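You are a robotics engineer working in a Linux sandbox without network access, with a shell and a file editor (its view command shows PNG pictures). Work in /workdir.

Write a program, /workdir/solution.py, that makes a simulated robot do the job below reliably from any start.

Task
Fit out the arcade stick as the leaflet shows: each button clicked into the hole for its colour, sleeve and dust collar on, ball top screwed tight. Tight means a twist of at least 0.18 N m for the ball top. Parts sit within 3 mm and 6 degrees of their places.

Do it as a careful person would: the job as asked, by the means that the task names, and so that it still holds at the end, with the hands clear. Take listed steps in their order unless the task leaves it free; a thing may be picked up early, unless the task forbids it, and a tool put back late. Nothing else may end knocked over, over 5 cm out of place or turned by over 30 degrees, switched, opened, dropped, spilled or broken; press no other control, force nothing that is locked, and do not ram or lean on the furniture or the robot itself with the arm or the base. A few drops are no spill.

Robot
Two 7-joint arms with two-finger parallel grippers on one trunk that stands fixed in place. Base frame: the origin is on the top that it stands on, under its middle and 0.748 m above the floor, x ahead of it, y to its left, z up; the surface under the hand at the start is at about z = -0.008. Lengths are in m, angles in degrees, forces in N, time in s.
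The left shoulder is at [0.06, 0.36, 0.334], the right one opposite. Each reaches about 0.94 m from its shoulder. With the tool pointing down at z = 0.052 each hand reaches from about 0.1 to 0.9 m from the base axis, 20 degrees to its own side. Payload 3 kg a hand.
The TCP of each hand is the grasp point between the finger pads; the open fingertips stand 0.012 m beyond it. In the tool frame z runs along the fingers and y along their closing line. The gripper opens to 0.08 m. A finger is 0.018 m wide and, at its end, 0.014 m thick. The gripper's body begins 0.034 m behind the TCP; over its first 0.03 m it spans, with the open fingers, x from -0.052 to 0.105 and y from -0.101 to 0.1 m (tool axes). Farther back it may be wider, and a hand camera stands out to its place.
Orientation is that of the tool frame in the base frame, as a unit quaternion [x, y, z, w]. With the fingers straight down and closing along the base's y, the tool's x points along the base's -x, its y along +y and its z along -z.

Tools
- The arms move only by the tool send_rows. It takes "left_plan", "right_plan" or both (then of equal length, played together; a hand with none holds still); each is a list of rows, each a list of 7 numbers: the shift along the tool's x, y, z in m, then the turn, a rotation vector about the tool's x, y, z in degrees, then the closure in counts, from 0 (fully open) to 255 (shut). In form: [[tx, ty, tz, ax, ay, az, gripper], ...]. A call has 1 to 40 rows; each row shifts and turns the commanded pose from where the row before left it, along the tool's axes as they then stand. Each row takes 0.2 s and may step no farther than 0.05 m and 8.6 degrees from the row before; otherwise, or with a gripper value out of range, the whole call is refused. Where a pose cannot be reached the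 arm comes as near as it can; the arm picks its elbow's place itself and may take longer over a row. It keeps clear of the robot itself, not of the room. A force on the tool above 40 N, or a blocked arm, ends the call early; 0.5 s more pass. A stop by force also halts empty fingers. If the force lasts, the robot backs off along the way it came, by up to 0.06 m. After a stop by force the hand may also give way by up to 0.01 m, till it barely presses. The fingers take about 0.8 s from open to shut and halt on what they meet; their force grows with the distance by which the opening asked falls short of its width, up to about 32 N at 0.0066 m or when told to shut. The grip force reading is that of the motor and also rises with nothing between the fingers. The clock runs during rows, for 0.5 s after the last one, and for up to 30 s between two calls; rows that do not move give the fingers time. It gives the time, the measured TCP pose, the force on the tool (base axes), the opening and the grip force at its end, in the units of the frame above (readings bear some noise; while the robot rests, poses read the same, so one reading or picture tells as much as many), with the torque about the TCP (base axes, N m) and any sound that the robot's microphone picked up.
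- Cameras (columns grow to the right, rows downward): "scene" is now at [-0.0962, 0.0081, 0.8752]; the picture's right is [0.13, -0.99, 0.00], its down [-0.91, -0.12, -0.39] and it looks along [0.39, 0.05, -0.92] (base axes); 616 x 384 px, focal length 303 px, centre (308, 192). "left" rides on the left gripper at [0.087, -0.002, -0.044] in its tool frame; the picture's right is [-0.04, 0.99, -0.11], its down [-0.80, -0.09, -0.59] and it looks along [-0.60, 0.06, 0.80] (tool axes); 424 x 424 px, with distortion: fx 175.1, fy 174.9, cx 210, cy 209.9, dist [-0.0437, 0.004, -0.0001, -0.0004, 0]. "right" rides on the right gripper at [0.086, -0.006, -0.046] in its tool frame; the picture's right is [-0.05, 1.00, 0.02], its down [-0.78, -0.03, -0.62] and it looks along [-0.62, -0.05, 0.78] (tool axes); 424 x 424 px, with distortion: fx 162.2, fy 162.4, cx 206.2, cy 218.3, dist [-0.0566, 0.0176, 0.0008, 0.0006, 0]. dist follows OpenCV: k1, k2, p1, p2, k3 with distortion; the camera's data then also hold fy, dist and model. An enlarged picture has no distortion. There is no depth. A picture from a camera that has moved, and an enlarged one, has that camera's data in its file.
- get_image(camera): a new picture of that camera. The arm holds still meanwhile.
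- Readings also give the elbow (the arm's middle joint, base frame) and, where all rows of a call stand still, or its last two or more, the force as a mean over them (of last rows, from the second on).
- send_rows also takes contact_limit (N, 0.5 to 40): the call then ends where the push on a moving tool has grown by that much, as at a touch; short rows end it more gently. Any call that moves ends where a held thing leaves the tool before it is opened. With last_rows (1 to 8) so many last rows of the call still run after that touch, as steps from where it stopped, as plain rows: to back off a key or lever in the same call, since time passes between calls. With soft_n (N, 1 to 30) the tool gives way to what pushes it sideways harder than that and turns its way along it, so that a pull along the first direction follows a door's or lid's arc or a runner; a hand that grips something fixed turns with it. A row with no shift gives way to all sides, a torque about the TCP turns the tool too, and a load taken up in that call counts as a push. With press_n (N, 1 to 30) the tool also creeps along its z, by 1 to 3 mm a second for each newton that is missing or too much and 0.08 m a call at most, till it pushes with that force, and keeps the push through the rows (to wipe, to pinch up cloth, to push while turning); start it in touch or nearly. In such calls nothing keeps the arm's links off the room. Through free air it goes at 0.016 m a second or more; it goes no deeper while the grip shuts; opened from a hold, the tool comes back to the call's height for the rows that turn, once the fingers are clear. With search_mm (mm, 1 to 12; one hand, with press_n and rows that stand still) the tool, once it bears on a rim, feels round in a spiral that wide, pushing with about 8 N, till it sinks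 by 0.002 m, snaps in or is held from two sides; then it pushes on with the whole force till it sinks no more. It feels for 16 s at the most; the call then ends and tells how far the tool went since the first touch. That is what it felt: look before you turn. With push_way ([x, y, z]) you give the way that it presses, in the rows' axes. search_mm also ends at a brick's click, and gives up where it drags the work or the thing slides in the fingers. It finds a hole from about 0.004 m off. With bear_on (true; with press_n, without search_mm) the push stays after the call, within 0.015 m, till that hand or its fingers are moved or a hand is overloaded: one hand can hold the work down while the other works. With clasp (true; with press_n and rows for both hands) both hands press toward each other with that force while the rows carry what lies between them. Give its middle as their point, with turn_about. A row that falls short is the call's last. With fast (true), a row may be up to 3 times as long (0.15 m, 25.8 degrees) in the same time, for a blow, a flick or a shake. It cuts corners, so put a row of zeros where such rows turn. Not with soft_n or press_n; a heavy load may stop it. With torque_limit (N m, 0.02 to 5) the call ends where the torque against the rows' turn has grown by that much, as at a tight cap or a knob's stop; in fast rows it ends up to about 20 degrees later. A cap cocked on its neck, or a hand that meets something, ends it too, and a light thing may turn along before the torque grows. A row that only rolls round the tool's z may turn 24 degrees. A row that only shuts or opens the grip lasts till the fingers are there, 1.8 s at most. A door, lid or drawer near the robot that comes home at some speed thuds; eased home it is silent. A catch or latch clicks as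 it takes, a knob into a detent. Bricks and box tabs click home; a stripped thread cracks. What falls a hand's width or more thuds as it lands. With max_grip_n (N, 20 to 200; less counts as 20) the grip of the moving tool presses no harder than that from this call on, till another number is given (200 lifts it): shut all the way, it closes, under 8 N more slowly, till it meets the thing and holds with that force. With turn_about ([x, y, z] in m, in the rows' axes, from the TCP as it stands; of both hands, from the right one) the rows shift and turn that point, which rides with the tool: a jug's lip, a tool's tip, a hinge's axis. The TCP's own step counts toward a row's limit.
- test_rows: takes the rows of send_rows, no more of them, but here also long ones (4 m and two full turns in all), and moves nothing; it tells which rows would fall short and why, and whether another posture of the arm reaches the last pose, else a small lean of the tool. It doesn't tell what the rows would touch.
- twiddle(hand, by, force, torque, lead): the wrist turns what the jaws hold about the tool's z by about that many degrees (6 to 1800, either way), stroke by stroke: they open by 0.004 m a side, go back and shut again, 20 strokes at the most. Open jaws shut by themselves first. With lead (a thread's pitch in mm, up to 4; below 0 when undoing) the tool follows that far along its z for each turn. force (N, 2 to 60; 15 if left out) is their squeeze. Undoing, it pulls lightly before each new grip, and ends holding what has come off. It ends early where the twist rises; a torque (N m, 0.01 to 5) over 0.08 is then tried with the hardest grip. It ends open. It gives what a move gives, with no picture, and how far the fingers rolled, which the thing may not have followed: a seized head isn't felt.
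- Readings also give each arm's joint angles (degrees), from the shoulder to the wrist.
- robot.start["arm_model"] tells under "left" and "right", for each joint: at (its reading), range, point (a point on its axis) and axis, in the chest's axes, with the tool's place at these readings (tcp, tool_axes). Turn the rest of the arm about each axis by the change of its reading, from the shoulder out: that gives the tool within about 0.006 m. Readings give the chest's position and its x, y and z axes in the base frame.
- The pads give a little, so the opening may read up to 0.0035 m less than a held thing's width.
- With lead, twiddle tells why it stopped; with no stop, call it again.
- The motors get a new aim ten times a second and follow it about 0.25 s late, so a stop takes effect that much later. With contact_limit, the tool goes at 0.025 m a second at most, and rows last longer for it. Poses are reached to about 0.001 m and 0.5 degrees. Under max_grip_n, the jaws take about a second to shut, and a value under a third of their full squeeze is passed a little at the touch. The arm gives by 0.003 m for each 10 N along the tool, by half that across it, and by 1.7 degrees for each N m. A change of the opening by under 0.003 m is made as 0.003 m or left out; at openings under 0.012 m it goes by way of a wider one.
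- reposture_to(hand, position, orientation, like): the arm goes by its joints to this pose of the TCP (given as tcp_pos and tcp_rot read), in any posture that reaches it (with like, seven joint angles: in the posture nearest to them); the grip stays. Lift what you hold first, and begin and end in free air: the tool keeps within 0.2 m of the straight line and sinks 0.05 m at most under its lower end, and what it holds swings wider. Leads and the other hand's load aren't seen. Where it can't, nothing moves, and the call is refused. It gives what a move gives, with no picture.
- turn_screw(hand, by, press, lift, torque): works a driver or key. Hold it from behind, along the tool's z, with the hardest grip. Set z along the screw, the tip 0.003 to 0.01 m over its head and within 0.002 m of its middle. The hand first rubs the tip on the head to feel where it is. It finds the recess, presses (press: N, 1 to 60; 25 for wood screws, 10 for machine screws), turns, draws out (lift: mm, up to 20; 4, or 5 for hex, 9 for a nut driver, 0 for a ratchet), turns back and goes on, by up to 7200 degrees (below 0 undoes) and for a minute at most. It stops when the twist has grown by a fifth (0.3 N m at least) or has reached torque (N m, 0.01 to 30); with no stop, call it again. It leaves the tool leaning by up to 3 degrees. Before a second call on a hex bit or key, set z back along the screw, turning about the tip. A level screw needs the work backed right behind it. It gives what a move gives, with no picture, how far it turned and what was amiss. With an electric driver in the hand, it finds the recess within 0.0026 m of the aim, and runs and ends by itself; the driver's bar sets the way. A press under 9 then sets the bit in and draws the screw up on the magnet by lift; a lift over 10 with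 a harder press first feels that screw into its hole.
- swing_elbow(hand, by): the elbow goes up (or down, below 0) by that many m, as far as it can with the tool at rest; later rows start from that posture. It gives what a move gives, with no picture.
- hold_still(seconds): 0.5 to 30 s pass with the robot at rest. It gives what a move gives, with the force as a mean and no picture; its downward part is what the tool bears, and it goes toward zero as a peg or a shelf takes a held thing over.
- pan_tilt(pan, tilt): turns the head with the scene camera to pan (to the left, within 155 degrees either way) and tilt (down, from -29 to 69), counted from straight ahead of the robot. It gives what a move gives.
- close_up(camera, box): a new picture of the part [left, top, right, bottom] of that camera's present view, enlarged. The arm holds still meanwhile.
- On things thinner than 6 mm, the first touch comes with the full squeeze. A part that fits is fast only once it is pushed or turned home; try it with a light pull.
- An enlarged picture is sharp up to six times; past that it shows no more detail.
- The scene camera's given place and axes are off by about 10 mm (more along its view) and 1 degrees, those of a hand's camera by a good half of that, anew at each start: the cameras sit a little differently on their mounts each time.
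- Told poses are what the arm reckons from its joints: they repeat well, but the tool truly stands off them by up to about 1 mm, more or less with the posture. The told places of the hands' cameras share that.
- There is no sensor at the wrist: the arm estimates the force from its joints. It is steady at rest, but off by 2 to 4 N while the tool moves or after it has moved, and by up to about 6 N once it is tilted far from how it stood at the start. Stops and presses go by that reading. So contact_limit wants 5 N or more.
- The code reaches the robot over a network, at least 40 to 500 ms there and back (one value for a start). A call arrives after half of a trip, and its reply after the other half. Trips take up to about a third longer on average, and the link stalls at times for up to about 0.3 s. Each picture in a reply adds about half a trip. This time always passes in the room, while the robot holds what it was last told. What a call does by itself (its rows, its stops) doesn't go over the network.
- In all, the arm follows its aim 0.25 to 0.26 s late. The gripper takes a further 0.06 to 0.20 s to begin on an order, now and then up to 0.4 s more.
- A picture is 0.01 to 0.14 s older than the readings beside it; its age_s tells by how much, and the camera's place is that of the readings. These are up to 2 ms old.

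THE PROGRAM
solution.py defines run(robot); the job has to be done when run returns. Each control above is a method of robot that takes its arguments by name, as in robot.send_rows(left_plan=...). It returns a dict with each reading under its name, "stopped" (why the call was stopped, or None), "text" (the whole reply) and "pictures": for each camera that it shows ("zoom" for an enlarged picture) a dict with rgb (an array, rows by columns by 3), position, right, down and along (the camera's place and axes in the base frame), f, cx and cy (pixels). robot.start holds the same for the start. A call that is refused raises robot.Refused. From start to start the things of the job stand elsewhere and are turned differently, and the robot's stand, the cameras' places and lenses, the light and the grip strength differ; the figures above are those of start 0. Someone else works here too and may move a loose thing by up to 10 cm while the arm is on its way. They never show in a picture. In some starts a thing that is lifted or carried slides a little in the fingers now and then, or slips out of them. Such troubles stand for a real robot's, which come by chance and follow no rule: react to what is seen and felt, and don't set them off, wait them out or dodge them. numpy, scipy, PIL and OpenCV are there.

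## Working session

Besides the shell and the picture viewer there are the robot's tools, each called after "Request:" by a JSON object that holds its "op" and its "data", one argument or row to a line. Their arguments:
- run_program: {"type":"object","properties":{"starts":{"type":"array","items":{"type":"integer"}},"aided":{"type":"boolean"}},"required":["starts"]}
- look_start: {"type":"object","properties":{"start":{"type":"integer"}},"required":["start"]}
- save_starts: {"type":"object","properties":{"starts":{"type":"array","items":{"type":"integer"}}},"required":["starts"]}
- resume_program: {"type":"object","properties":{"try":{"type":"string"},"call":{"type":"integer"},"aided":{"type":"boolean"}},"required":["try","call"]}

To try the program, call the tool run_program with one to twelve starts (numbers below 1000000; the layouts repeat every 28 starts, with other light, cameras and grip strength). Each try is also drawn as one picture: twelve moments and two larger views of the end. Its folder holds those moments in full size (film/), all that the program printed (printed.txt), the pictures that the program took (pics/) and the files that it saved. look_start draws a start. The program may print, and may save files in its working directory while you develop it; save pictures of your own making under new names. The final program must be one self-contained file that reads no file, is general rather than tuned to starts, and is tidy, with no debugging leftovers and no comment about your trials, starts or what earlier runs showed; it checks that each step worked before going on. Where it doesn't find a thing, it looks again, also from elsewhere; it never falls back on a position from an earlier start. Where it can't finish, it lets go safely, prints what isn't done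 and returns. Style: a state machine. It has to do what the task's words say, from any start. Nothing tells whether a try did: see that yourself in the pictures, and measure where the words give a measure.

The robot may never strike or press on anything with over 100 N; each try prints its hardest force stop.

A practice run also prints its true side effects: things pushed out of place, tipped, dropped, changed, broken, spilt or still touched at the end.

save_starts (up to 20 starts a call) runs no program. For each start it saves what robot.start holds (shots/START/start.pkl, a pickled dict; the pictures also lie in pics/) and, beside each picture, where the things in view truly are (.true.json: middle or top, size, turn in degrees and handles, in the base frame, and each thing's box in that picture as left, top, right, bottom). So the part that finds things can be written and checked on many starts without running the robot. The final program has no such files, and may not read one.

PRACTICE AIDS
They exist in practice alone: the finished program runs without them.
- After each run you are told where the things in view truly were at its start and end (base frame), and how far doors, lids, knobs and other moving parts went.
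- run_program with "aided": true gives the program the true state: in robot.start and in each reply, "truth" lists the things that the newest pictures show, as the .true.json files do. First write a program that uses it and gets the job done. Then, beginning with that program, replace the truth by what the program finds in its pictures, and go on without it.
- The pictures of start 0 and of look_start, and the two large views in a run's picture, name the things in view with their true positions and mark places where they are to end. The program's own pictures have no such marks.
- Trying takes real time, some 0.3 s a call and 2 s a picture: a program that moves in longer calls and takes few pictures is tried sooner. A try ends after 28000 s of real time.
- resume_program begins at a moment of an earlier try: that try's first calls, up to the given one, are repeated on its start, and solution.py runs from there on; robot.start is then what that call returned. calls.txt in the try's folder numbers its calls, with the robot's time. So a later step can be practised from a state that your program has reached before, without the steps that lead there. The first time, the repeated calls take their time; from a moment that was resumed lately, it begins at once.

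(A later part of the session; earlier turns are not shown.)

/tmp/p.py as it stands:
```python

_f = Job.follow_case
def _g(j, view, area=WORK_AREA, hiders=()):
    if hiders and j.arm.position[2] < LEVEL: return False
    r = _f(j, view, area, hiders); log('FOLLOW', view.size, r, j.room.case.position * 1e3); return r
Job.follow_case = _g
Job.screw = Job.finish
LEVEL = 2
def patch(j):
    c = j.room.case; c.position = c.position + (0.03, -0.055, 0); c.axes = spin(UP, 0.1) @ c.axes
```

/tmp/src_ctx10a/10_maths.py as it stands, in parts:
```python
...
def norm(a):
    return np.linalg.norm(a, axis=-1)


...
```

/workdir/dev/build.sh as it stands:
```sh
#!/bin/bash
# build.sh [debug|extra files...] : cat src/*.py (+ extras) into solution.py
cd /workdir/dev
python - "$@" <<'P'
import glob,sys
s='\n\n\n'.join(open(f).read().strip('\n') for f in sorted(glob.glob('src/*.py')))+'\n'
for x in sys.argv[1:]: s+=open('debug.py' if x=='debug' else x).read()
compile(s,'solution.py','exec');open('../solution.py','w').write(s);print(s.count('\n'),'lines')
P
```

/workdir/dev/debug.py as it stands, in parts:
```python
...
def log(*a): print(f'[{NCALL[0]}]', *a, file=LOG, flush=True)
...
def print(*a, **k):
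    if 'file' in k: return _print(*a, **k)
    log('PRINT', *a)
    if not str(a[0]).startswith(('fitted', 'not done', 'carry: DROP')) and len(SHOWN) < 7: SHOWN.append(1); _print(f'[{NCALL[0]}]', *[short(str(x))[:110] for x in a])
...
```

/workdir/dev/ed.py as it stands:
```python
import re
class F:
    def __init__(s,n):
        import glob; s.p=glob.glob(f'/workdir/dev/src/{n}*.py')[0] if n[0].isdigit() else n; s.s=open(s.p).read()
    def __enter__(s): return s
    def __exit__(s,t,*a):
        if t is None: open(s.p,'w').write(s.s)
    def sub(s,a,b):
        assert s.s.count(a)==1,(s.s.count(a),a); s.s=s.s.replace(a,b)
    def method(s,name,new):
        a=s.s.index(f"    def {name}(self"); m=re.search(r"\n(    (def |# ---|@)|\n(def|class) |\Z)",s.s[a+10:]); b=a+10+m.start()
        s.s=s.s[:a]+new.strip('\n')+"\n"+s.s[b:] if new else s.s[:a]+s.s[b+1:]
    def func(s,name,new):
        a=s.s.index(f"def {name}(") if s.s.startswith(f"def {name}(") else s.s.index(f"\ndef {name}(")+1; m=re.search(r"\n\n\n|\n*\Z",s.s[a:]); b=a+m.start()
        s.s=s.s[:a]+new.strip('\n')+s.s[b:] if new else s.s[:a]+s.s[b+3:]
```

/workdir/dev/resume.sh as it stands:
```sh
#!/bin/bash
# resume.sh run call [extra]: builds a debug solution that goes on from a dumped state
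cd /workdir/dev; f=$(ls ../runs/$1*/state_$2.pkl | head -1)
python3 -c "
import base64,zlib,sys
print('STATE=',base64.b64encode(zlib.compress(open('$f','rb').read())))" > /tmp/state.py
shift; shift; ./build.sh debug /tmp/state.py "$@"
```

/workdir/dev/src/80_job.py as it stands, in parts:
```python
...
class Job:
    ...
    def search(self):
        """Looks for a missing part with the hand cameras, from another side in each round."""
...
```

Request:
{"op": "resume_program", "data": {
  "try": "053_start938471",
  "call": 473,
  "aided": true
}}

```text
start 938471: the program ran to its end; ended at 1107 s after 131 calls; force stops 0; side effects: none; picture: runs/057_start938471/film.png
truly, at the start (base frame, m): arcade stick case middle [0.231, 0.572, 0.038], turned 1.0 degrees; dust collar middle [0.489, 0.419, 0.0], turned -33.0 degrees; green arcade button middle [0.115, 0.115, 0.008], turned -94.0 degrees; red arcade button middle [0.485, 0.247, 0.008], turned 2.0 degrees; yellow arcade button middle [0.339, 0.233, 0.008], turned 173.0 degrees; blue arcade button middle [0.456, 0.059, 0.008], turned -104.0 degrees; yellow arcade button middle [0.354, 0.032, 0.008], turned 2.0 degrees; blue arcade button middle [0.417, 0.357, 0.008], turned 36.0 degrees; green arcade button middle [0.492, 0.578, 0.008], turned -54.0 degrees; red arcade button middle [0.246, 0.262, 0.008], turned -172.0 degrees; ball top middle [0.432, 0.298, 0.011], turned -108.0 degrees; second window handle middle [0.81, 0.074, 0.53], turned to 0.0 degrees (shut 0.0, open 90.0); arcade stick leaflet middle [0.663, 0.399, 0.124], turned -95.0 degrees; dust filter middle [0.406, -0.067, -0.002], turned -112.0 degrees; dust filter middle [0.324, -0.047, -0.002], turned -119.0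 degrees; white fan middle [0.415, -0.166, 0.001], turned -48.0 degrees
truly, at the end (base frame, m): arcade stick case middle [0.231, 0.572, 0.038], turned 0.0 degrees; shaft sleeve middle [0.138, 0.572, 0.06], turned 169.0 degrees; dust collar middle [0.138, 0.571, 0.052], turned -43.0 degrees; green arcade button middle [0.306, 0.563, 0.041], turned -80.0 degrees; red arcade button middle [0.269, 0.606, 0.041], turned -3.0 degrees; blue arcade button middle [0.351, 0.595, 0.041], turned -102.0 degrees; yellow arcade button middle [0.311, 0.607, 0.041], turned -77.0 degrees; blue arcade button middle [0.264, 0.562, 0.041], turned 110.0 degrees; green arcade button middle [0.228, 0.592, 0.041], turned -10.0 degrees; red arcade button middle [0.346, 0.551, 0.041], turned -163.0 degrees; ball top middle [0.139, 0.572, 0.097], turned 43.0 degrees; second window handle middle [0.81, 0.074, 0.53], turned to 0.0 degrees (shut 0.0, open 90.0)
truly, parts that move: second window handle turns from 0 (shut) to 90 (open) degrees: 0 at the start, 0 to 0 on the way, 0 at the end
[484] insert: the case isn't where it was
[493] carry: the arm can't go down there
[499] carry: the arm can't go down there
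left Step(kind='ball top', hole=None) real 172 s cpu 22
```

```bash
cd /workdir/dev; grep -E "case s|PRINT|search_mm|STATE|stance|FOLLOW" ../runs/057*/log.txt | uniq | cut -c1-150 | head -30; sed -i 's/LEVEL = 0.2/LEVEL = 2/' /tmp/p.py; ./resume.sh 053_start938471 473 /tmp/p.py
```

```text
[481] STATE -> insert cpu 1.2
[481]   stance Step(kind='ball top', hole=None) left cost 9.4 pitch 10 yaw -10 [168.8 507.5 101.5]
[482]   fit <genexpr> case s 0.05 moved [ 0.5 -3.4  0. ] 0.10
[482]   fit <genexpr> case s 0.04 moved [-0.9 -3.7  0. ] 0.13
[483]   fit <genexpr> case s 0.07 moved [-0.4 -0.9 -0. ] 0.05
[483]   fit <genexpr> case s 0.05 moved [-0.4 -1.1 -0. ] 0.01
[484]   fit <genexpr> case s 0.03 moved [0.4 1.3 0. ] 0.03
[484]   fit <genexpr> case s 0.06 moved [-2.8  0.4 -0. ] 0.07
[484] PRINT insert: the case isn't where it was
[486] STATE -> carry cpu 0.0
[493] PRINT carry: the arm can't go down there
[495] STATE -> carry cpu 0.0
[499] PRINT carry: the arm can't go down there
[501] STATE -> carry cpu 0.0
[502] STATE -> set_down cpu 0.0
[526]   fit follow_case case s 0.62 moved [ 0.1 -0.  -0. ] 0.16
[526] FOLLOW [1816 1132] True [230.6 572.9  45.9]
[526] STATE -> inspect_ball cpu 11.6
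[567] STATE -> choose cpu 1.9
[567] PRINT inspected ['ball top [378.6  99.   10.6] tilt 0.0 s 0.93 err [-1.4 -1.  -0.4] truetilt 0']
[568] STATE -> approach cpu 2.8
[568]   stance Step(kind='ball top', hole=None) left cost 7.1 pitch 10 yaw -30 [378.6  99.   13.4]
[572] STATE -> grasp cpu 0.1
[576] STATE -> carry cpu 0.0
[585] STATE -> insert cpu 1.1
[585]   stance Step(kind='ball top', hole=None) left cost 5.7 pitch 10 yaw -10 [138.5 572.3 100.7]
[586]   fit <genexpr> case s 0.00 moved [0. 0. 0.] 0.00
[587]   fit <genexpr> case s 0.86 moved [ 0.2 -0.5 -0.1] 0.03
[587]   fit <genexpr> case s 0.87 moved [ 0.2 -0.5 -0.1] 0.02
[592] STATE -> catch_thread cpu 0.2
2312 lines
```

Request:
{"op": "resume_program", "data": {
  "try": "053_start938471",
  "call": 473,
  "aided": true
}}

```text
start 938471: the program ran to its end; ended at 1107 s after 131 calls; force stops 0; side effects: none; picture: runs/058_start938471/film.png
truly, at the start (base frame, m): arcade stick case middle [0.231, 0.572, 0.038], turned 1.0 degrees; dust collar middle [0.489, 0.419, 0.0], turned -33.0 degrees; green arcade button middle [0.115, 0.115, 0.008], turned -94.0 degrees; red arcade button middle [0.485, 0.247, 0.008], turned 2.0 degrees; yellow arcade button middle [0.339, 0.233, 0.008], turned 173.0 degrees; blue arcade button middle [0.456, 0.059, 0.008], turned -104.0 degrees; yellow arcade button middle [0.354, 0.032, 0.008], turned 2.0 degrees; blue arcade button middle [0.417, 0.357, 0.008], turned 36.0 degrees; green arcade button middle [0.492, 0.578, 0.008], turned -54.0 degrees; red arcade button middle [0.246, 0.262, 0.008], turned -172.0 degrees; ball top middle [0.432, 0.298, 0.011], turned -108.0 degrees; second window handle middle [0.81, 0.074, 0.53], turned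 to 0.0 degrees (shut 0.0, open 90.0); arcade stick leaflet middle [0.663, 0.399, 0.124], turned -95.0 degrees; dust filter middle [0.406, -0.067, -0.002], turned -112.0 degrees; dust filter middle [0.324, -0.047, -0.002], turned -119.0 degrees; white fan middle [0.415, -0.166, 0.001], turned -48.0 degrees
truly, at the end (base frame, m): arcade stick case middle [0.231, 0.573, 0.038], turned 0.0 degrees; shaft sleeve middle [0.138, 0.572, 0.06], turned 169.0 degrees; dust collar middle [0.138, 0.572, 0.052], turned -43.0 degrees; green arcade button middle [0.306, 0.563, 0.041], turned -80.0 degrees; red arcade button middle [0.269, 0.606, 0.041], turned -4.0 degrees; blue arcade button middle [0.351, 0.595, 0.041], turned -103.0 degrees; yellow arcade button middle [0.311, 0.607, 0.041], turned -78.0 degrees; blue arcade button middle [0.264, 0.562, 0.041], turned 110.0 degrees; green arcade button middle [0.228, 0.593, 0.041], turned -10.0 degrees; red arcade button middle [0.346, 0.551, 0.041], turned -164.0 degrees; ball top middle [0.139, 0.572, 0.097], turned 42.0 degrees; second window handle middle [0.81, 0.074, 0.53], turned to 0.0 degrees (shut 0.0, open 90.0)
truly, parts that move: second window handle turns from 0 (shut) to 90 (open) degrees: 0 at the start, 0 to 0 on the way, 0 at the end
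[484] insert: the case isn't where it was
[493] carry: the arm can't go down there
[499] carry: the arm can't go down there
left Step(kind='ball top', hole=None) real 177 s cpu 22
```

```bash
cd /workdir/dev; grep -E "PRINT|search_mm|stance|FOLLOW" ../runs/058*/log.txt | uniq | cut -c1-150 | head -30
```

```text
[481]   stance Step(kind='ball top', hole=None) left cost 9.4 pitch 10 yaw -10 [168.8 507.5 101.5]
[484] PRINT insert: the case isn't where it was
[493] PRINT carry: the arm can't go down there
[499] PRINT carry: the arm can't go down there
[526] FOLLOW [1816 1132] True [230.6 572.9  45.9]
[567] PRINT inspected ['ball top [379.2  99.3  10.6] tilt 0.0 s 0.98 err [-0.8 -0.7 -0.4] truetilt 0']
[568]   stance Step(kind='ball top', hole=None) left cost 7.1 pitch 10 yaw -30 [379.2  99.3  13.4]
[585]   stance Step(kind='ball top', hole=None) left cost 5.7 pitch 10 yaw -10 [138.6 572.4 101. ]
[604] PRINT not done: ball top
```

```bash
cd /workdir/dev; sed -i 's/LEVEL = 2/LEVEL = 0.2/' /tmp/p.py; sed -i 's/(0.03, -0.055, 0)/(0.03, 0.07, 0)/' /tmp/p.py; ./resume.sh 050_start119015 491 /tmp/p.py
```

```text
2312 lines
```

Request:
{"op": "resume_program", "data": {
  "try": "050_start119015",
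  "call": 491,
  "aided": true
}}

```text
start 119015: the program ran to its end; ended at 841 s after 39 calls; force stops 0; side effects: none; picture: runs/059_start119015/film.png
truly, at the start (base frame, m): arcade stick case middle [0.319, 0.048, 0.033], turned -91.0 degrees; shaft sleeve middle [0.397, -0.177, 0.004], turned 61.0 degrees; dust collar middle [0.592, -0.215, -0.003], turned 122.0 degrees; yellow arcade button middle [0.254, -0.171, 0.005], turned -147.0 degrees; blue arcade button middle [0.175, 0.196, 0.005], turned 93.0 degrees; green arcade button middle [0.163, 0.094, 0.005], turned 17.0 degrees; red arcade button middle [0.313, -0.215, 0.005], turned -94.0 degrees; green arcade button middle [0.442, -0.077, 0.005], turned -25.0 degrees; red arcade button middle [0.445, 0.084, 0.005], turned -136.0 degrees; yellow arcade button middle [0.17, -0.066, 0.005], turned 40.0 degrees; blue arcade button middle [0.365, 0.266, 0.005], turned -73.0 degrees; ball top middle [0.221, -0.231, 0.008], turned -73.0 degrees; arcade stick leaflet middle [0.631, 0.174, 0.122], turned -85.0 degrees; speed knob middle [0.463, -0.462, 0.0], turned 132.0 degrees; white fan middle [0.403, -0.431, -0.001], turned -94.0 degrees; dust filter middle [0.402, -0.334, -0.004], turned -105.0 degrees
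truly, at the end (base frame, m): arcade stick case middle [0.319, 0.049, 0.033], turned -91.0 degrees; shaft sleeve middle [0.321, 0.134, 0.053], turned 61.0 degrees; dust collar middle [0.321, 0.134, 0.046], turned 121.0 degrees; yellow arcade button middle [0.338, 0.05, 0.036], turned -135.0 degrees; blue arcade button middle [0.296, -0.058, 0.036], turned 144.0 degrees; green arcade button middle [0.297, 0.056, 0.036], turned -7.0 degrees; red arcade button middle [0.309, 0.018, 0.036], turned -97.0 degrees; green arcade button middle [0.349, -0.027, 0.036], turned -112.0 degrees; red arcade button middle [0.337, -0.064, 0.036], turned -137.0 degrees; yellow arcade button middle [0.308, -0.021, 0.036], turned 41.0 degrees; blue arcade button middle [0.35, 0.012, 0.036], turned -87.0 degrees; ball top middle [0.321, 0.135, 0.087], turned 143.0 degrees; second window handle middle [0.802, -0.175, 0.528], turned to 0.0 degrees (shut 0.0, open 90.0)
truly, parts that move: second window handle turns from 0 (shut) to 90 (open) degrees: 0 at the start, 0 to 0 on the way, 0 at the end
[502] insert: the case isn't where it was
left Step(kind='ball top', hole=None) real 524 s cpu 3
```

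```bash
cd /workdir/dev; grep -E "case s|PRINT|search_mm|STATE|stance|FOLLOW" ../runs/059*/log.txt | uniq | cut -c1-200 | head -30
```

```text
[497] STATE -> insert cpu 0.8
[497]   stance Step(kind='ball top', hole=None) left cost 4.6 pitch -0 yaw -120 [343.2 204.8  93.1]
[498]   fit <genexpr> case s 0.04 moved [ 1.1  1.4 -0. ] 0.05
[498]   fit <genexpr> case s 0.06 moved [-4.8  1.4  0. ] 0.05
[499]   fit <genexpr> case s 0.06 moved [-0.2 -0.8  0. ] 0.07
[499]   fit <genexpr> case s 0.13 moved [-6.   1.1  0. ] 0.14
[500]   fit <genexpr> case s 0.06 moved [ 0.4  1.1 -0. ] 0.09
[500]   fit <genexpr> case s 0.15 moved [-5.9  1.3 -0. ] 0.15
[502]   fit follow_case case s 1.00 moved [ 0.1 -0.1 -0. ] 0.10
[502] FOLLOW [424 424] True [321.2  48.9  40.5]
[502] PRINT insert: the case isn't where it was
[504] STATE -> carry cpu 0.0
[509] STATE -> insert cpu 0.4
[509]   stance Step(kind='ball top', hole=None) left cost 3.1 pitch -0 yaw -140 [324.  133.4  93.2]
[510]   fit <genexpr> case s 0.92 moved [-2.2 -0.6 -0.1] 0.15
[510]   fit <genexpr> case s 0.93 moved [-2.3 -0.6 -0.1] 0.11
[515] STATE -> catch_thread cpu 0.1
[521]    . send l 3 {'press_n': 6, 'search_mm': 3} t 820.1 [321.  134.1  90.1] F [ 0.1 -0.6  2.1] Mz 0.02 op 0.0323  row 3 : it sank and bears again, or is held from two sides ['the left tool went sin
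[528] STATE -> finish cpu 0.1
[530] PRINT not done: ball top
```

```bash
cd /workdir/dev; cat src/00_head.py; sed -n 110,260p src/55_find.py; cat src/58_calibrate.py src/60_room.py
```

```text
"""Fits out the arcade stick: eight buttons, then sleeve, dust collar and ball top.

The job is a state machine (class Job, at the end). Before it come the tools that it uses:
the arms' kinematics, the fitting of outlines in pictures, a model of the room and a planner.
"""
import copy
import functools
import itertools
from collections import Counter, namedtuple

import cv2
import numpy as np
from scipy.optimize import least_squares
from scipy.sparse.csgraph import dijkstra
from scipy.spatial.transform import Rotation
    def printed(x):
        foot, axes, width = card(x)
        return top.view.on_level(top.view.project(foot + width * pattern @ [-axes[:, 1], axes[:, 2]]), top.level)

    for ball, last in itertools.product(top.blobs("purple", 6, 15), discs):
        if norm(last - ball - (0, -0.06, 0)) > 0.03:
            continue
        x = least_squares(lambda x: np.ravel(printed(x)[[0, -1]] - [ball, last]), [ball[0] - 0.07, ball[1] + 0.1, 0, 0.4]).x
        middles = discs[norm(printed(x)[1:, None] - discs).argmin(1)]
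        best = least_squares(lambda x: np.ravel(printed(x) - [ball, *middles]), x)
        if np.abs(best.fun).max() < 0.0025:
            return [looks_at(top.view, middle + circle(0.002))[0] for middle in middles], card(best.x)
    return None


def find_left_edge(top, card):
    """A point and the heading of the top's left edge, the line beyond the leaflet where it turns darker."""
    foot, axes, width = card
    corner = foot + axes[:, 1] * width / 2
    shade = np.log(cv2.blur(top.rgb, (9, 3)) + 4)
    step = shade[:-4] - shade[4:]
    sharp = np.clip(step.mean(-1) - cv2.blur(step.mean(-1), (1, 15)), -0.04, 0.04) * top.seen[4:]
    x, offsets = np.linspace(-0.02, 0.7, 120), np.arange(0.44, 0.84, 0.002)
    lines = []
    for slope in np.arange(-0.2, 0.2, 0.008):
        y = offsets[:, None] + slope * (x - 0.35)
        votes = sample(sharp, top.pixels(np.stack([np.broadcast_to(x, y.shape), y], -1))).mean(1)
        votes[offsets + slope * (corner[0] - 0.35) < corner[1]] = -1
        lines.append((votes.max(), offsets[votes.argmax()], slope))
    _, offset, slope = max(lines)
    return np.array([0.35, offset, top.level]), np.arctan(slope)


def find_corner(top, card):
    """The far left corner of the top and the axes of its edges."""
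    (foot, axes, width), (left, heading) = card, find_left_edge(top, card)
    square, start = spin(UP, heading), foot - axes[:, 1] * width / 2
    ahead, aside = np.arange(0.1, 0.36, 0.002), np.arange(0.06, 0.3, 0.01)
    strip = start + ahead[:, None, None] * square[:, 0] - aside[:, None] * square[:, 1]
    shade = np.median(np.log(sample(top.view.smooth, top.view.project(strip)).mean(-1) + 4), axis=1)
    darker = np.flatnonzero(shade[:-6] - shade[6:] > 0.25)
    far = start + square[:, 0] * (ahead[darker[0] + 6] if len(darker) else 0.16)
    return left + square[:, 0] * dot(far - left, square[:, 0]), square


def find_other_mat(top):
    """Outline (points in the base's x, y) of the green mat that another job lies on, or None."""
    rgb = cv2.blur(top.rgb, (5, 5))
    rgb /= np.percentile(rgb[top.seen][::50], 85, axis=0)
    green = (rgb @ (-1.15, 1, 0) > 0) & (rgb @ (-0.2, 1.2, -1) > 0) & top.seen
    green = cv2.morphologyEx(green.astype(np.uint8), cv2.MORPH_OPEN, np.ones((5, 5), np.uint8))
    patches = cv2.findContours(green, cv2.RETR_EXTERNAL, cv2.CHAIN_APPROX_SIMPLE)[0]
    patches = [patch for patch in patches if cv2.contourArea(patch) > 5000]
    return top.points(cv2.convexHull(np.concatenate(patches))[:, 0])[:, :2] if patches else None


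def resting(kind, scale, view, pixel, level, tilt=0.0, heading=0.0):
    """A part that rests on a level and shows at a pixel."""
    part = Part(kind, scale, np.zeros(3), spin(UP, np.radians(heading)) @ spin([0, 1, 0], np.radians(tilt)))
    part.position = view.on_level(pixel, level + part.depth())
    return part


def recognise(kind, scale, view, pixel, level, hiders, uneven=False):
    """The way of resting on a level that explains the patch at a pixel best; on uneven ground, at any tilt."""
    def best_of(tilts, slack, doubt):
        rough = [fit(view, resting(kind, scale, view, pixel, level, tilt, heading), slack, (0.01, 0.003), hiders)
                 for tilt in tilts for heading in range(0, 360, 24 if tilt % 180 else 360)]
        parts = [fit(view, part, slack, (0.003, 0.002, 0.002, 0.001), hiders) for part in sorted(rough, key=score)[-3:]]
        for part in parts:
            part.score -= doubt + 0.5 * (part.look not in looks_at(view, part.position + circle(0.7 * part.radius)))
        return parts

    found = []
    for way in [([0], (0.01, 0.01, 0.0004, 0, 0, 0), 0),
                (KINDS[kind][0].rests, (0.01, 0.01, 0.0005, 0.5, 0.5, 30), 0.05 + 0.05 * (KINDS[kind][1] == "dark")),
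                (range(25, 160, 26) if uneven else [], (0.01, 0.01, 0.003, 15, 15, 30), 0.1)]:
        found += best_of(*way)
        if max(map(score, found)) > 0.85:
            break
    return max(found, key=score)


def find_parts(view, room, area=WORK_AREA, hiders=(), expected=None):
    """Loose parts on the top and on the case, the surest first."""
    case, plate = room.case, room.case.position[2]
    top, parts = Map(view, room.table + 0.012, area), []
    for kind in [kind for kind, count in room.wanted.items() if count]:
        shape, look = KINDS[kind]
        middles = list(top.blobs(look, int(1100 * shape.radius), int(2400 * shape.radius) + 22))
        if shape is COLLAR:
            middles += [middle for middle in top.arcs(1000 * case.scale * shape.radius)
                        if all(norm(middle - other) > 0.008 for other in middles)]
        for middle in middles + ([expected.position] if expected and expected.kind == kind else []):
            pixel = view.project(middle)
            on_plate = view.on_level(pixel, plate + (0.004 if shape is BUTTON else 0))
            gaps = norm(case.place([*HOLES, SHAFT]) - on_plate)
            ways = []
            if not case.covers(on_plate, -0.012) and room.in_sight(view.origin, middle + 0.01 * UP):
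                ways.append((room.table, [*hiders, case.block() if look == "dark" else case.rim()]))
            taken = gaps if look == "dark" else gaps[[*case.fitted, -1]]
            if case.covers(view.on_level(pixel, plate + shape.height / 2)) and taken.min() > 0.008:
                ways.append((plate, hiders, shape is BUTTON))
            if shape is BUTTON and gaps[:-1].min() < 0.015 and gaps.argmin() not in case.fitted:
                ways.append((plate - case.scale * BUTTON_BODY + UNCLICKED, hiders))
            parts += [recognise(kind, case.scale, view, pixel, *way) for way in ways]
    for part in parts:
        part.score -= 0.3 * room.foreign(part.position)
        part.score -= 0.2 * (not room.in_sight(view.origin, part.position + 0.3 * part.depth() * UP, [room.case_solid()]))
        if part.shape is BALL:
            part.axes = room.ball_axes
    return surest([part for part in parts if part.score > 0.58], room.wanted)


def signs_of_bore(view, ball, hiders):
    """The darkest spot on a ball top and the deepest dent in its outline, each as (clearness, way from its centre)."""
    sight = axes_along(view.origin - ball.position)
    ball = fit(view, Part(ball.kind, ball.scale, ball.position, sight), (0.005, 0.005, 0.005, 0, 0, 0),
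               (0.008, 0.002, 0.001, 0.001), hiders)
    if ball.score < 0.55:
        return []
    centre, count = ball.foot + ball.scale * BALL_CENTRE * ball.axis, np.arange(4000)
    frames = sight @ spin(UP, 2.4 * count) @ spin([0, 1, 0], np.arccos(1 - 0.8 * count / len(count)))
    bore, flat = (likeness(sample(view.smooth, view.project(centre + ring @ frames.swapaxes(1, 2))), "dark")
                  for ring in ball.scale * (np.array([circle(0.0024, 16), circle(0.0045, 16)]) + BALL_CENTRE * UP))
    darkness = np.percentile(bore - flat, 35, axis=1)
    outward = circle(1, 72) @ sight.T
    rim = centre + ball.radius * outward
    millimetre = view.project(rim + 0.001 * outward) - view.project(rim)
    strength, offsets = edge_peaks(view, rim, unit(millimetre), "purple", np.array([-3, 1]) * norm(millimetre).max())
    dents = -offsets[np.arange(len(rim)), strength.argmax(1)] / norm(millimetre) * strength.any(1)
    dents = np.sort([np.roll(dents, shift) for shift in range(-3, 4)], axis=0)[1] - np.median(dents)
    return [(darkness.max() / 0.35, frames[darkness.argmax(), :, 2]), (dents.max() / 0.7, outward[dents.argmax()])]


def surest(parts, wanted, trust=score):
    """The best of the parts that don't overlap, no more of each kind than there are."""
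    kept = []
    for part in sorted(parts, key=trust, reverse=True):
        apart = all(norm((part.position - other.position)[:2]) > 0.85 * (part.radius + other.radius) for other in kept)
        if apart and sum(other.kind == part.kind for other in kept) < wanted[part.kind]:
            kept.append(part)
    return kept
def adjust(sightings, case):
    """Fixes for the cameras' mounts and the true case, from the case as it was fitted in several views.

    sightings are (camera's name, view, case in that view).
    """
    cameras = sorted({name for name, _, _ in sightings})
    marks = np.array([*HOLES, SHAFT])
    pixels = [view.project(seen.place(marks)) for _, view, seen in sightings]

    def unpack(x):
        found = Case(x[:3], spin(UP, x[3]), x[4])
        found.fitted = case.fitted
        return dict(zip(cameras, x[5:].reshape(-1, 6))), found

    def misses(x):
        fixes, found = unpack(x)
        terms = [fix / np.repeat([0.008, 0.015], 3) for fix in fixes.values()]
        for (name, view, _), seen in zip(sightings, pixels):
            view, points = View(view.picture, fixes[name]), found.place(marks)
            terms.append(((view.project(points) - seen) * view.pixel_size(points)[:, None] / 0.0005)[view.holds(seen)])
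        return np.concatenate([np.ravel(term) for term in terms])

    guess = [*case.position, np.arctan2(case.axes[1, 0], case.axes[0, 0]), case.scale, *np.zeros(6 * len(cameras))]
    best = least_squares(misses, least_squares(misses, guess).x, loss="soft_l1")
    return *unpack(best.x), 0.0005 * np.sqrt(np.mean(best.fun ** 2))
# ---------------------------------------------------------------- the room

SELF_DISTANCE = 0.01
BEHIND = -0.05


def box(low, high, origin=np.zeros(3), axes=np.eye(3), corner=0.0, pad=0.0):
    """A solid between two corners in a frame, its upright edges rounded and its faces padded."""
    low, high = np.array(low, float), np.array(high, float)
    return np.concatenate([origin + axes @ (low + high) / 2, axes.ravel(), (high - low) / 2, [corner, pad]])


def post(foot, radius, height, axes=np.eye(3), pad=0.0):
    return box((-radius, -radius, 0), (radius, radius, height), foot, axes, radius, pad)


def bulk(part, pad=0.0):
    return post(part.foot, part.radius, part.height, part.axes, pad)


def distances(points, solids):
    """Signed distances (..., solids) from points to solids."""
    solids = np.array(solids, np.float32)
    axes, half, corner = solids[:, 3:12].reshape(-1, 3, 3), solids[:, 12:15], solids[:, 15]
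    flat = np.reshape(points, (-1, 3)).astype(np.float32)
    x, y, z = (np.abs(flat @ axes[..., i].T - dot(solids[:, :3], axes[..., i])) - half[:, i] for i in range(3))

    def beyond(a, b):
        return np.sqrt(np.maximum(a, 0) ** 2 + np.maximum(b, 0) ** 2) + np.minimum(np.maximum(a, b), 0)

    gaps = beyond(beyond(x + corner, y + corner) - corner, z) - solids[:, 16]
    return gaps.reshape(*np.shape(points)[:-1], len(solids))


def trunk(shoulders, guarded):
    """The robot's mast and the pedestals of its arms; guarded adds the distance that the robot keeps from these."""
    solids = [post(-0.02 * UP, 0.055, 0.07), post(0.05 * UP, 0.042, 0.03),
              box((-0.04, -0.025, 0.08), (0.071, 0.025, 0.1), corner=0.008), post(0.1 * UP, 0.022, 0.9, spin([0, 1, 0], -0.22))]
    for shoulder in shoulders:
        foot = shoulder * (1, 1, 0)
        solids += [box((-0.104, -0.102, -0.02), (0.104, 0.102, -0.002), foot),
                   box((-0.155, -0.092, -0.02), (0.075, 0.092, 0.02), foot, corner=0.045, pad=0.011 * guarded),
                   box((-0.14, -0.072, 0), (0.07, 0.072, 0.1), foot, corner=0.065, pad=0.022 * guarded),
                   post(foot, 0.058, 0.2, pad=0.014 * guarded)]
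    return solids


class Room:
    """What is known of the things round the robot; doubt is how far their places may be off."""

    def __init__(self, shoulders):
        self.trunks = {guarded: trunk(shoulders, guarded) for guarded in (False, True)}
        self.case = self.card = self.corner = self.other_mat = None
        self.parts = []
        self.on_shaft = []
        self.wanted = Counter()
        self.ball_axes = np.eye(3)
        self.doubt = 0.03

    @property
    def table(self):
        return self.case.position[2] - self.case.scale * CASE_HEIGHT

    def support(self, point):
        return self.case.position[2] if self.case.covers(point) else self.table

    def foreign(self, point):
        """Whether a point lies behind the mast or well within the other job's mat."""
        if self.other_mat is None or point[0] < BEHIND:
            return point[0] < BEHIND
        return cv2.pointPolygonTest(self.other_mat.astype(np.float32), point[:2].tolist(), True) > 0.015

    def seat(self, kind, hole=None):
        """A part as it is to end."""
        if hole is None:
            foot = SHAFT + UP * (SHAFT_SHOULDER if KINDS[kind][0] is BALL else 0)
        else:
            foot = HOLES[hole] - BUTTON_BODY * UP
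        return Part(kind, self.case.scale, self.case.place(foot + UP * KINDS[kind][0].height / 2))

    def furniture(self, guarded=False):
        """The trunk, the walls, the sill, the leaflet and the other job, which gets the more room the farther in."""
        (foot, axes, width), (corner, square) = self.card, self.corner
        solids = [box((-2, 0, -1), (1, 1, 2), corner, square, pad=0.012 + self.doubt),
                  box((0, -2, -1), (1, 0, 2), corner, square, pad=self.doubt),
                  box((-0.055, -2, 0.06), (1, 0, 2), corner, square, pad=self.doubt),
                  box((0, -width / 2, -0.02), (0.12, width / 2, CARD_HEIGHT * width), foot, axes, pad=0.006 + self.doubt)]
        if self.other_mat is not None:
            mat = square @ [*(self.other_mat @ square[:2, :2]).max(0), self.table]
            solids += [box((-0.3, -1, -0.1), (0, -inset, height), mat, square)
                       for inset, height in ((0.025, 0.005), (0.09, 0.025), (0.16, 0.1))]
            solids.append(box((-0.04, -1, -0.1), (0.3, -0.14, 0.3), mat, square, pad=self.doubt))
        return self.trunks[guarded] + solids

    def case_solid(self):
        case, half = self.case, self.case.scale * CASE_HALF
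        return box((*-half, -0.1), (*half, 0), case.position, case.axes, case.scale * CASE_CORNER, self.doubt)

    def work(self, without=None):
        """The top, the case with what is on it, and the loose parts."""
        case, k, pad = self.case, self.case.scale, self.doubt
        solids = [box((-2, -2, -1), (2, 2, self.table), pad=pad), self.case_solid(),
                  post(case.place(SHAFT), k * SHAFT_RADIUS, k * SHAFT_HEIGHT, pad=pad)]
        for hole in case.fitted:
            solids += [post(case.place(HOLES[hole]), k * radius, k * (height - BUTTON_BODY))
                       for radius, height in BUTTON.rings[[4, 7]]]
        parts = self.parts + [self.seat(kind) for kind in self.on_shaft]
        return solids + [bulk(part, 0.002 + pad) for part in parts if part is not without]

    def in_sight(self, eye, points, more=()):
        """Whether neither the furniture nor more solids stand between an eye and the points."""
        shares = np.linspace(0, 1, 48)[:-1] ** 2 * 0.85
        along = points[..., None, :] + (eye - points)[..., None, :] * shares[:, None]
        return distances(along, [*self.furniture(), *more]).min((-1, -2)) > 0

    def hidden_share(self, eye, part):
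        """How much of a loose part the furniture and the case hide from an eye."""
        ring = np.array([*part.position[:2], self.support(part.position) + 0.007]) + circle(0.012, 6)
        return 1 - self.in_sight(eye, ring, [self.case_solid()]).mean()
```

```bash
cd /workdir/dev; cat > t_marg.py <<'P'
import re,glob,sys,numpy as np,collections
V=lambda s:np.array(s.split(),float)
E=collections.defaultdict(list);D=collections.defaultdict(list)
for f in sorted(sum((glob.glob(f'../runs/{p}/log.txt') for p in sys.argv[1:]),[])):
    r=f.split('/')[2][9:];best={}
    for l in open(f,errors='ignore'):
        m=re.match(r'\[(\d+)\] +fit (\S+) (.*?) (\[.*?\] tilt \S+ )?s (\S+) .*moved \[(.*?)\]',l)
        if m:
            k=m[2],m[3].split()[-1],m[1];best[k]=max(best.get(k,0),float(m[5]))
            if m[2]=='is_seated' and float(m[5])>.55: D[k[1]].append((round(float(np.linalg.norm(V(m[6]))),1),r,m[1]))
        m=re.search(r'ADJUST (.*?) rms (\S+)',l)
        if m: D['rms'].append((float(m[2]),r,m[1].count('(')))
    for k,s in best.items(): E[k[:2]].append((s,r,k[2]))
for k in sorted(E): print(k,len(E[k]),'med',sorted(E[k])[len(E[k])//2][0],' '.join(f'{s}({r}:{c})' for s,r,c in [e for e in sorted(E[k]) if e[0]>0][:6]))
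for k in D: print(k,sorted(D[k])[-5:])
P
python t_marg.py '046*' '049*' '050*' '053*'
```

```text
('<genexpr>', 'case') 307 med 0.95 0.68(938471:454) 0.71(439567:579) 0.72(439567:491) 0.77(198937:256) 0.78(198937:387) 0.78(206390:163)
('best_of', 'button') 151 med 0.92 0.66(31221:99) 0.69(404055:170) 0.7(77030:291) 0.71(612352:365) 0.73(1027:254) 0.74(250022:198)
('best_of', 'collar') 211 med 0.41 0.02(5600:516) 0.04(5600:556) 0.05(5600:596) 0.05(5600:636) 0.06(5600:436) 0.06(5600:476)
('best_of', 'sleeve') 220 med 0.65 0.09(5600:436) 0.09(5600:636) 0.11(5600:516) 0.11(5600:556) 0.13(31221:99) 0.15(5600:476)
('best_of', 'top') 86 med 0.93 0.62(5600:665) 0.64(5600:465) 0.64(5600:585) 0.66(5600:505) 0.66(5600:545) 0.66(5600:625)
('check_grip', 'button') 1166 med 0.93 0.8(313681:293) 0.8(722030:278) 0.81(270969:280) 0.81(77030:411) 0.81(853733:269) 0.81(853733:318)
('check_grip', 'collar') 149 med 0.94 0.7(853733:533) 0.73(14597:428) 0.73(264339:450) 0.74(377741:412) 0.74(853733:531) 0.74(930195:468)
('check_grip', 'sleeve') 147 med 0.93 0.59(206390:445) 0.7(264339:426) 0.72(1027:451) 0.74(496274:457) 0.74(612352:419) 0.74(925412:412)
('check_grip', 'top') 181 med 1.0 0.94(698316:459) 0.95(257019:489) 0.95(492974:546) 0.95(496274:513) 0.95(612352:474) 0.95(930195:498)
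('follow_case', 'case') 13 med 0.99 0.63(812023:560) 0.63(938471:230) 0.64(812023:463) 0.64(812023:542) 0.97(656338:416) 0.98(656338:499)
('is_seated', 'button') 382 med 0.76 0.31(344380:208) 0.33(344380:201) 0.62(311874:421) 0.68(1027:422) 0.68(496274:305) 0.68(832270:252)
('is_seated', 'collar') 47 med 0.74 0.66(439567:470) 0.67(264339:463) 0.68(14597:440) 0.69(1027:486) 0.69(344380:461) 0.69(377741:425)
('is_seated', 'sleeve') 47 med 0.88 0.79(77030:462) 0.81(612352:429) 0.83(119015:424) 0.83(555565:399) 0.84(14597:418) 0.84(925412:424)
('is_seated', 'top') 46 med 1.0 0.98(264339:566) 0.98(313681:557) 0.98(5600:927) 1.0(1027:587) 1.0(119015:670) 1.0(120012:600)
('look_at_case', 'case') 293 med 0.96 0.7(925412:485) 0.76(623627:195) 0.77(852407:564) 0.79(812023:427) 0.8(120012:546) 0.8(623627:111)
('signs_of_bore', 'top') 144 med 1.0 0.92(77030:542) 0.94(832270:515) 0.96(119015:561) 0.98(77030:544) 0.98(77030:552) 0.98(77030:560)
rms [(17.07, '931798', 15), (18.68, '404055', 15), (22.81, '333326', 15), (23.28, '198937', 15), (28.19, '1027', 15)]
button [(1.6, '812023', '349'), (1.7, '245788', '354'), (1.8, '313681', '298'), (1.9, '311874', '126'), (1.9, '623627', '203')]
sleeve [(1.0, '615738', '440'), (1.0, '77030', '462'), (1.0, '853733', '515'), (1.0, '938471', '433'), (1.8, '5600', '734')]
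collar [(1.2, '304377', '441'), (1.2, '700021', '447'), (1.2, '96993', '489'), (1.5, '931798', '524'), (1.6, '852407', '531')]
top [(1.6, '1027', '587'), (1.6, '119015', '670'), (1.6, '344380', '554'), (2.1, '812023', '672'), (2.2, '439567', '685')]
```

```bash
cd /workdir/dev; grep -h "is_seated ball" ../runs/04[69]*/log.txt ../runs/05[0-4]*/log.txt | sed 's/.*moved//' | tr '\n' ' '; echo; cat src/70_plan.py | head -170
```

```text
 [-0.5  0.  -1.5]  [-0.   0.6 -0.5]  [ 0.2  0.3 -1.2]  [-0.4 -0.3 -0.5]  [ 0.2 -0.1 -0.6]  [-0.6  0.  -0.9]  [-0.1  0.1 -0.9]  [ 0.6  0.  -0.8]  [-0.2 -0.2 -0.9]  [-0.3 -0.1 -0.6]  [-0.3 -0.1 -2.1]  [-0.5  0.2 -0.7]  [-0.2 -0.1 -0.8]  [ 0.  -0.8 -0.9]  [-0.4 -0.3 -1.5]  [-0.3  0.1 -1.4]  [-0.1 -0.3 -1.1]  [-0.1  0.4 -0.8]  [ 0.6 -0.  -0.8]  [-0.3 -0.1 -0.6]  [-0.4  0.3 -0.9]  [ 0.  -0.4 -0.8]  [-1.  -0.3 -0.8]  [-1.1  1.2  0. ]  [-0.5  0.1 -0.9]  [-0.4 -0.2 -0.9]  [-0.2 -0.3 -0.9]  [-0.4 -0.3 -1. ]  [-0.1 -0.8 -1.2]  [ 0.7 -0.1 -2.1]  [ 0.2  0.1 -1.2]  [-0.1 -0.2 -0.8]  [-0.5 -0.4 -0.6]  [-0.1 -0.1 -1.2]  [-0.3 -0.1 -0.9]  [-0.7 -1.5  0.5]  [ 0.  -0.2 -1.1]  [ 0.3 -0.1 -0.3]  [-0.  -0.2 -0.4]  [ 0.   0.1 -0.1]  [ 0.4  0.  -0.4]  [-0.4  0.  -0.1]  [-0.1  0.1 -0.7]  [-0.1 -0.4 -0.3]  [-0.1 -0.1  0.1]  [-0.4  0.3 -0.7]  [-0.1 -0.2 -1. ]  [ 0.2 -0.5 -0.6]  [ 0.1 -0.2 -0.8] 
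# ---------------------------------------------------------------- planning

Stance = namedtuple("Stance", "cost arm opening pitch rotation low high joints")
RETREATS = [(0, 0, 0.04), (0, 0, 0.12), (0, 0, 0.22), (0.08, 0, 0.04), (0.2, 0, 0.12)]
LEAST_GAP = 0.0015
LOADED_ROLL = 28
LEVERS = np.array([0.7, 0.7, 0.5, 0.5, 0.25, 0.25, 0.12])


def stance_cost(stance):
    return stance.cost


class Planner:
    """Clear poses and ways for one arm among the solids of the room, as they stand now."""

    def __init__(self, arm, room, opening, without=None):
        self.arm, self.chain, self.room, self.opening = arm, arm.chain, room, opening
        other = next(other for other in arm.rig.arms if other is not arm)
        self.solids = room.furniture(guarded=True) + room.work(without) + other.solids(other.parking())
        self.hand = hand_spheres(opening)
        self.loaded = self.hand
        if arm.held:
            self.loaded = np.vstack([self.hand, [*arm.held.position, np.hypot(arm.held.radius, arm.held.height / 2)]])

    def hand_gaps(self, spheres, position, rotation):
        """Gaps (..., solids) between the hand and each solid."""
        centres = position[..., None, :] + spheres[:, :3] @ rotation.swapaxes(-1, -2)
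        return (distances(centres, self.solids) - spheres[:, 3:]).min(-2)

    def arm_gaps(self, joints):
        """Gaps of the links to each solid, of wrist and hand to the own upper arm, and to refused postures."""
        position, rotation, centres = self.chain.forward(joints)
        link, radius = self.chain.ball_link, self.chain.ball_radius
        to_room = (distances(centres[:, link > 1], self.solids) - radius[link > 1, None]).min(1)
        palm = position[:, None] + np.array([(0, -0.07, -0.065), (0, 0.07, -0.065), (0.075, 0, -0.068)]) @ rotation.swapaxes(1, 2)
        outer, reach = np.hstack([centres[:, link > 3], palm]), np.r_[radius[link > 3], [0.04] * 3]
        to_self = norm(outer[:, :, None] - centres[:, None, link < 3]) - reach[:, None] - radius[link < 3]
        to_refused = np.radians(np.abs(joints[:, None] - self.arm.refused)) @ LEVERS - 0.08
        return np.column_stack([to_room, to_self.min((1, 2)), to_refused])

    def strain(self, joints):
        """Cost of postures for nearness to joint ends and solids; infinite where too near."""
        margin, gap = self.chain.margin(joints), self.arm_gaps(joints).min(1)
        cost = 2 * np.exp(-margin / 12).sum(1) + 4 * np.exp(-gap / 0.02) + np.maximum(joints[:, 3] - 155, 0) / 5
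        cost += 0.4 * norm(joints[:, [2, 4]] / 90) ** 2 + 8 * np.exp(-self.chain.dexterity(joints) / 0.02)
        return np.where((margin.min(1) > 3) & (gap > 0.008), cost, np.inf)

    def stance(self, pitch, rotation, low, highs, watched=None):
        """The best posture for going straight from one of highs to low and back, or None.

        The hand camera should see the watched part from up there.
        """
        if self.hand_gaps(self.hand, low, rotation).min() < LEAST_GAP or self.arm.fell_short(low, rotation):
            return None
        ways = [(high, self.hand_gaps(self.hand, np.linspace(low, high, 7), rotation).min(0)) for high in highs]
        ways = [(high, gaps) for high, gaps in ways if gaps.min() >= LEAST_GAP]
        lower = self.chain.postures(low, rotation, 6.0) if ways else []
        strain = self.strain(lower) if len(lower) else np.empty(0)
        best = [index for index in np.argsort(strain)[:8] if np.isfinite(strain[index])]
        found = []
        for high, gaps in ways if best else []:
            upper, miss = self.chain.follow(lower[best], high, rotation, 3)
            total = (strain[best] + self.strain(upper)) / 2 + (np.abs(upper - lower[best]).max(1) / 30) ** 4
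            total += np.abs(upper - self.arm.joints) @ LEVERS / 300 + np.where(miss < 0.001, 0, np.inf)
            total += (pitch / 20) ** 2 + 3 * np.exp(-gaps / 0.006).sum() + 15 * norm((high - low)[:2])
            if watched:
                hidden = self.room.hidden_share(high + rotation @ self.arm.eye, watched)
                total += 8 * hidden + 15 * (hidden > 0.5)
            if np.isfinite(total.min()):
                found.append(Stance(total.min(), self.arm, self.opening, pitch, rotation, low, high, upper[total.argmin()]))
        return min(found, key=stance_cost, default=None)

    def gaps(self, joints):
        """All gaps (postures, ...) of the arm, the hand and what it holds."""
        return np.hstack([self.arm_gaps(joints), self.hand_gaps(self.loaded, *self.chain.forward(joints)[:2])])

    def is_clear(self, joints):
        """Whether a run of postures keeps its distance from each thing, or at least what its ends have."""
        gaps = self.gaps(joints)
        return np.all(gaps > np.minimum(0.012, gaps[[0, -1]].min(0) - 0.003))

    def slide(self, joints, poses):
        """The postures along straight moves through poses, or None if the way isn't clear."""
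        run = [joints]
        for position, rotation in poses:
            start, axes, _ = self.chain.forward(run[-1])
            turn = Rotation.from_matrix(axes.T @ rotation).as_rotvec()
            for share in np.linspace(0, 1, 2 + int(max(norm(position - start) / 0.012, norm(turn) / 0.1)))[1:]:
                joints, miss = self.chain.follow(run[-1], start + share * (position - start),
                                                 axes @ Rotation.from_rotvec(share * turn).as_matrix(), 1)
                if miss > 0.001 or self.chain.margin(joints).min() < 3 or np.abs(joints - run[-1]).max() > 10:
                    return None
                run.append(joints)
        run = np.array(run)
        return run if np.isfinite(self.strain(run[-1:])) and self.is_clear(run) else None

    def free_turn(self, joints, pivot, most):
        """How many of so many degrees the hand can turn, clockwise about the upright line through a pivot."""
        run, angles = [joints], np.linspace(0, most, 2 + int(abs(most) / 6))
        position, rotation, _ = self.chain.forward(joints)
        for turn in spin(UP, -np.radians(angles[1:])):
            run.append(self.chain.follow(run[-1], pivot + turn @ (position - pivot), turn @ rotation, 1)[0])
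        run = np.array(run)
        gap = np.hstack([self.arm_gaps(run), self.hand_gaps(self.hand, *self.chain.forward(run)[:2])]).min(1)
        margin, dexterity = self.chain.margin(run).min(1), self.chain.dexterity(run)
        free = (gap > min(0.01, gap[0] - 0.001)) & (margin > min(8, margin[0] - 1)) & (dexterity > min(0.04, 0.85 * dexterity[0]))
        free[1:] &= np.abs(np.diff(run, axis=0)).max(1) < 12
        return angles[np.cumprod(free).sum() - 1]

    def route(self, start, goal):
        """Postures that lead clear from start to goal, each a short way from the one before."""
        def between(a, b, step):
            rolls = abs(b[4] - a[4]) / LOADED_ROLL if self.arm.held else 0
            return np.linspace(a, b, 2 + int(max(np.radians(np.abs(b - a)) @ LEVERS / step, rolls)))

        nodes = [start, goal, self.arm.parking()]
        for joints, retreat in itertools.product((start, goal), RETREATS):
            position, rotation, _ = self.chain.forward(joints)
            nodes.append(self.chain.follow(joints, position + retreat, rotation)[0])
        dice = np.random.default_rng(0)
        mixes = dice.dirichlet(np.full(len(nodes), 0.25), 300) @ nodes
        extra = np.concatenate([nodes[2:] + self.arm.visited, mixes + dice.normal(size=mixes.shape) * dice.uniform(0, 30, (300, 1))])
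        extra = extra[self.chain.margin(extra).min(1) > 5]
        gaps = self.gaps(np.concatenate([nodes[:2], extra]))
        roomy = np.all(gaps[2:] > np.minimum(0.025, gaps[:2].min(0) + 0.005), axis=1)
        nodes = np.concatenate([nodes[:2], extra[roomy]])
        lengths = norm((nodes[:, None] - nodes) * LEVERS) + 10
        checked = set()
        for _ in range(300):
            _, previous = dijkstra(lengths, indices=1, return_predecessors=True)
            way = [0]
            while way[-1] > 1 or way[-1] == 0:
                way.append(previous[way[-1]])
            if way[-1] != 1:
                break
            for a, b in zip(way, way[1:]):
                if (a, b) not in checked and not self.is_clear(between(nodes[a], nodes[b], 0.02)):
                    lengths[a, b] = lengths[b, a] = np.inf
                    lengths[max(a, b)] *= 1.1 if max(a, b) > 1 else 1
                    break
                checked.add((a, b))
            else:
                return [joints for a, b in zip(way, way[1:]) for joints in between(nodes[a], nodes[b], 1.0)[1:]]
        raise Refusal("no clear way was found for the arm")

    def viewpoint(self, point, yaw, pitch, distance, slant):
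        """A posture, as near as can be to the one asked, from which the hand camera sees a point.

        slant is the angle between the fingers and the line of sight.
        """
        screens, patch = [self.room.case_solid()], point + np.vstack([circle(0.02, 6), 0 * UP])
        patch = patch[distances(patch, self.room.furniture() + screens).min(1) > 0.004]
        changes = itertools.product(range(-150, 181, 30), (0, -15, 15, -30, -45), (0, 0.06, 0.14, 0.26, 0.4))
        for turn, lean, back in sorted(changes, key=lambda c: abs(c[0]) / 60 + abs(c[1]) / 10 + c[2] / 0.05):
            rotation = tool_down(yaw + turn, pitch + lean)
            eye = point - rotation @ spin([0, 1, 0], -np.radians(slant)) @ UP * (distance + back)
            position = eye - rotation @ self.arm.eye
            if self.hand_gaps(self.hand, position, rotation).min() > 0.015 and self.room.in_sight(eye, patch, screens).all():
                stance = self.stance(0, rotation, position, [position])
                if stance and stance.cost < 5:
                    return stance.joints
        return None
```

```bash
cd /workdir/dev; python - <<'P'
from ed import F
with F('80') as f:
    f.sub("except (Setback, ValueError) as setback:","except (Setback, ValueError, self.rig.robot.Refused) as setback:")
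    f.sub("0.035, -45 * arm.chain.side, 0, 0.15, 40)","0.035, 100 * self.vain_searches - 45 * arm.chain.side, 0, 0.15, 40)")
P
./build.sh; cd ..; python -m pyflakes solution.py 2>&1 | head; awk 'length>135' solution.py | wc -l; grep -n -i -E "truth|debug|pickle|open\(|trial|run [0-9]|start [0-9]|TODO" solution.py; grep -n "#" solution.py | grep -v -- "-----" ; python - <<'P'
import ast,re,collections
s=open('/workdir/solution.py').read();t=ast.parse(s)
W=collections.Counter(re.findall(r'\w+',s))
print('unused',[n.name for n in ast.walk(t) if isinstance(n,(ast.FunctionDef,ast.ClassDef)) and W[n.name]<2],[x.id for n in t.body if isinstance(n,ast.Assign) for x in n.targets if isinstance(x,ast.Name) and W[x.id]<2])
P
cp solution.py /tmp/final_v1.py; python -c "
import random
random.seed(2020)
L=list(range(28));random.shuffle(L)
S=[28*random.randrange(100,35000)+l for l in L];print(S[:12],L[:12]);print(S[12:24],L[12:24]);print(S[24:],L[24:])"
```

```text
2207 lines
python3.13: No module named pyflakes
0
243:# Sizes are nominal; the kit's scale is measured on the case.
1509:# pan, tilt
1511:# yaw, pitch, distance, slant
unused [] []
[77774, 815280, 93332, 635788, 401017, 225932, 978805, 174447, 485368, 288032, 50998, 553986] [18, 4, 8, 20, 1, 0, 9, 7, 16, 24, 10, 6]
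[854082, 438427, 566424, 922958, 846554, 451833, 948573, 77909, 961419, 444235, 453399, 542822] [26, 3, 12, 22, 2, 25, 17, 13, 11, 15, 23, 14]
[546413, 237893, 778959, 711947] [21, 5, 27, 19]
```

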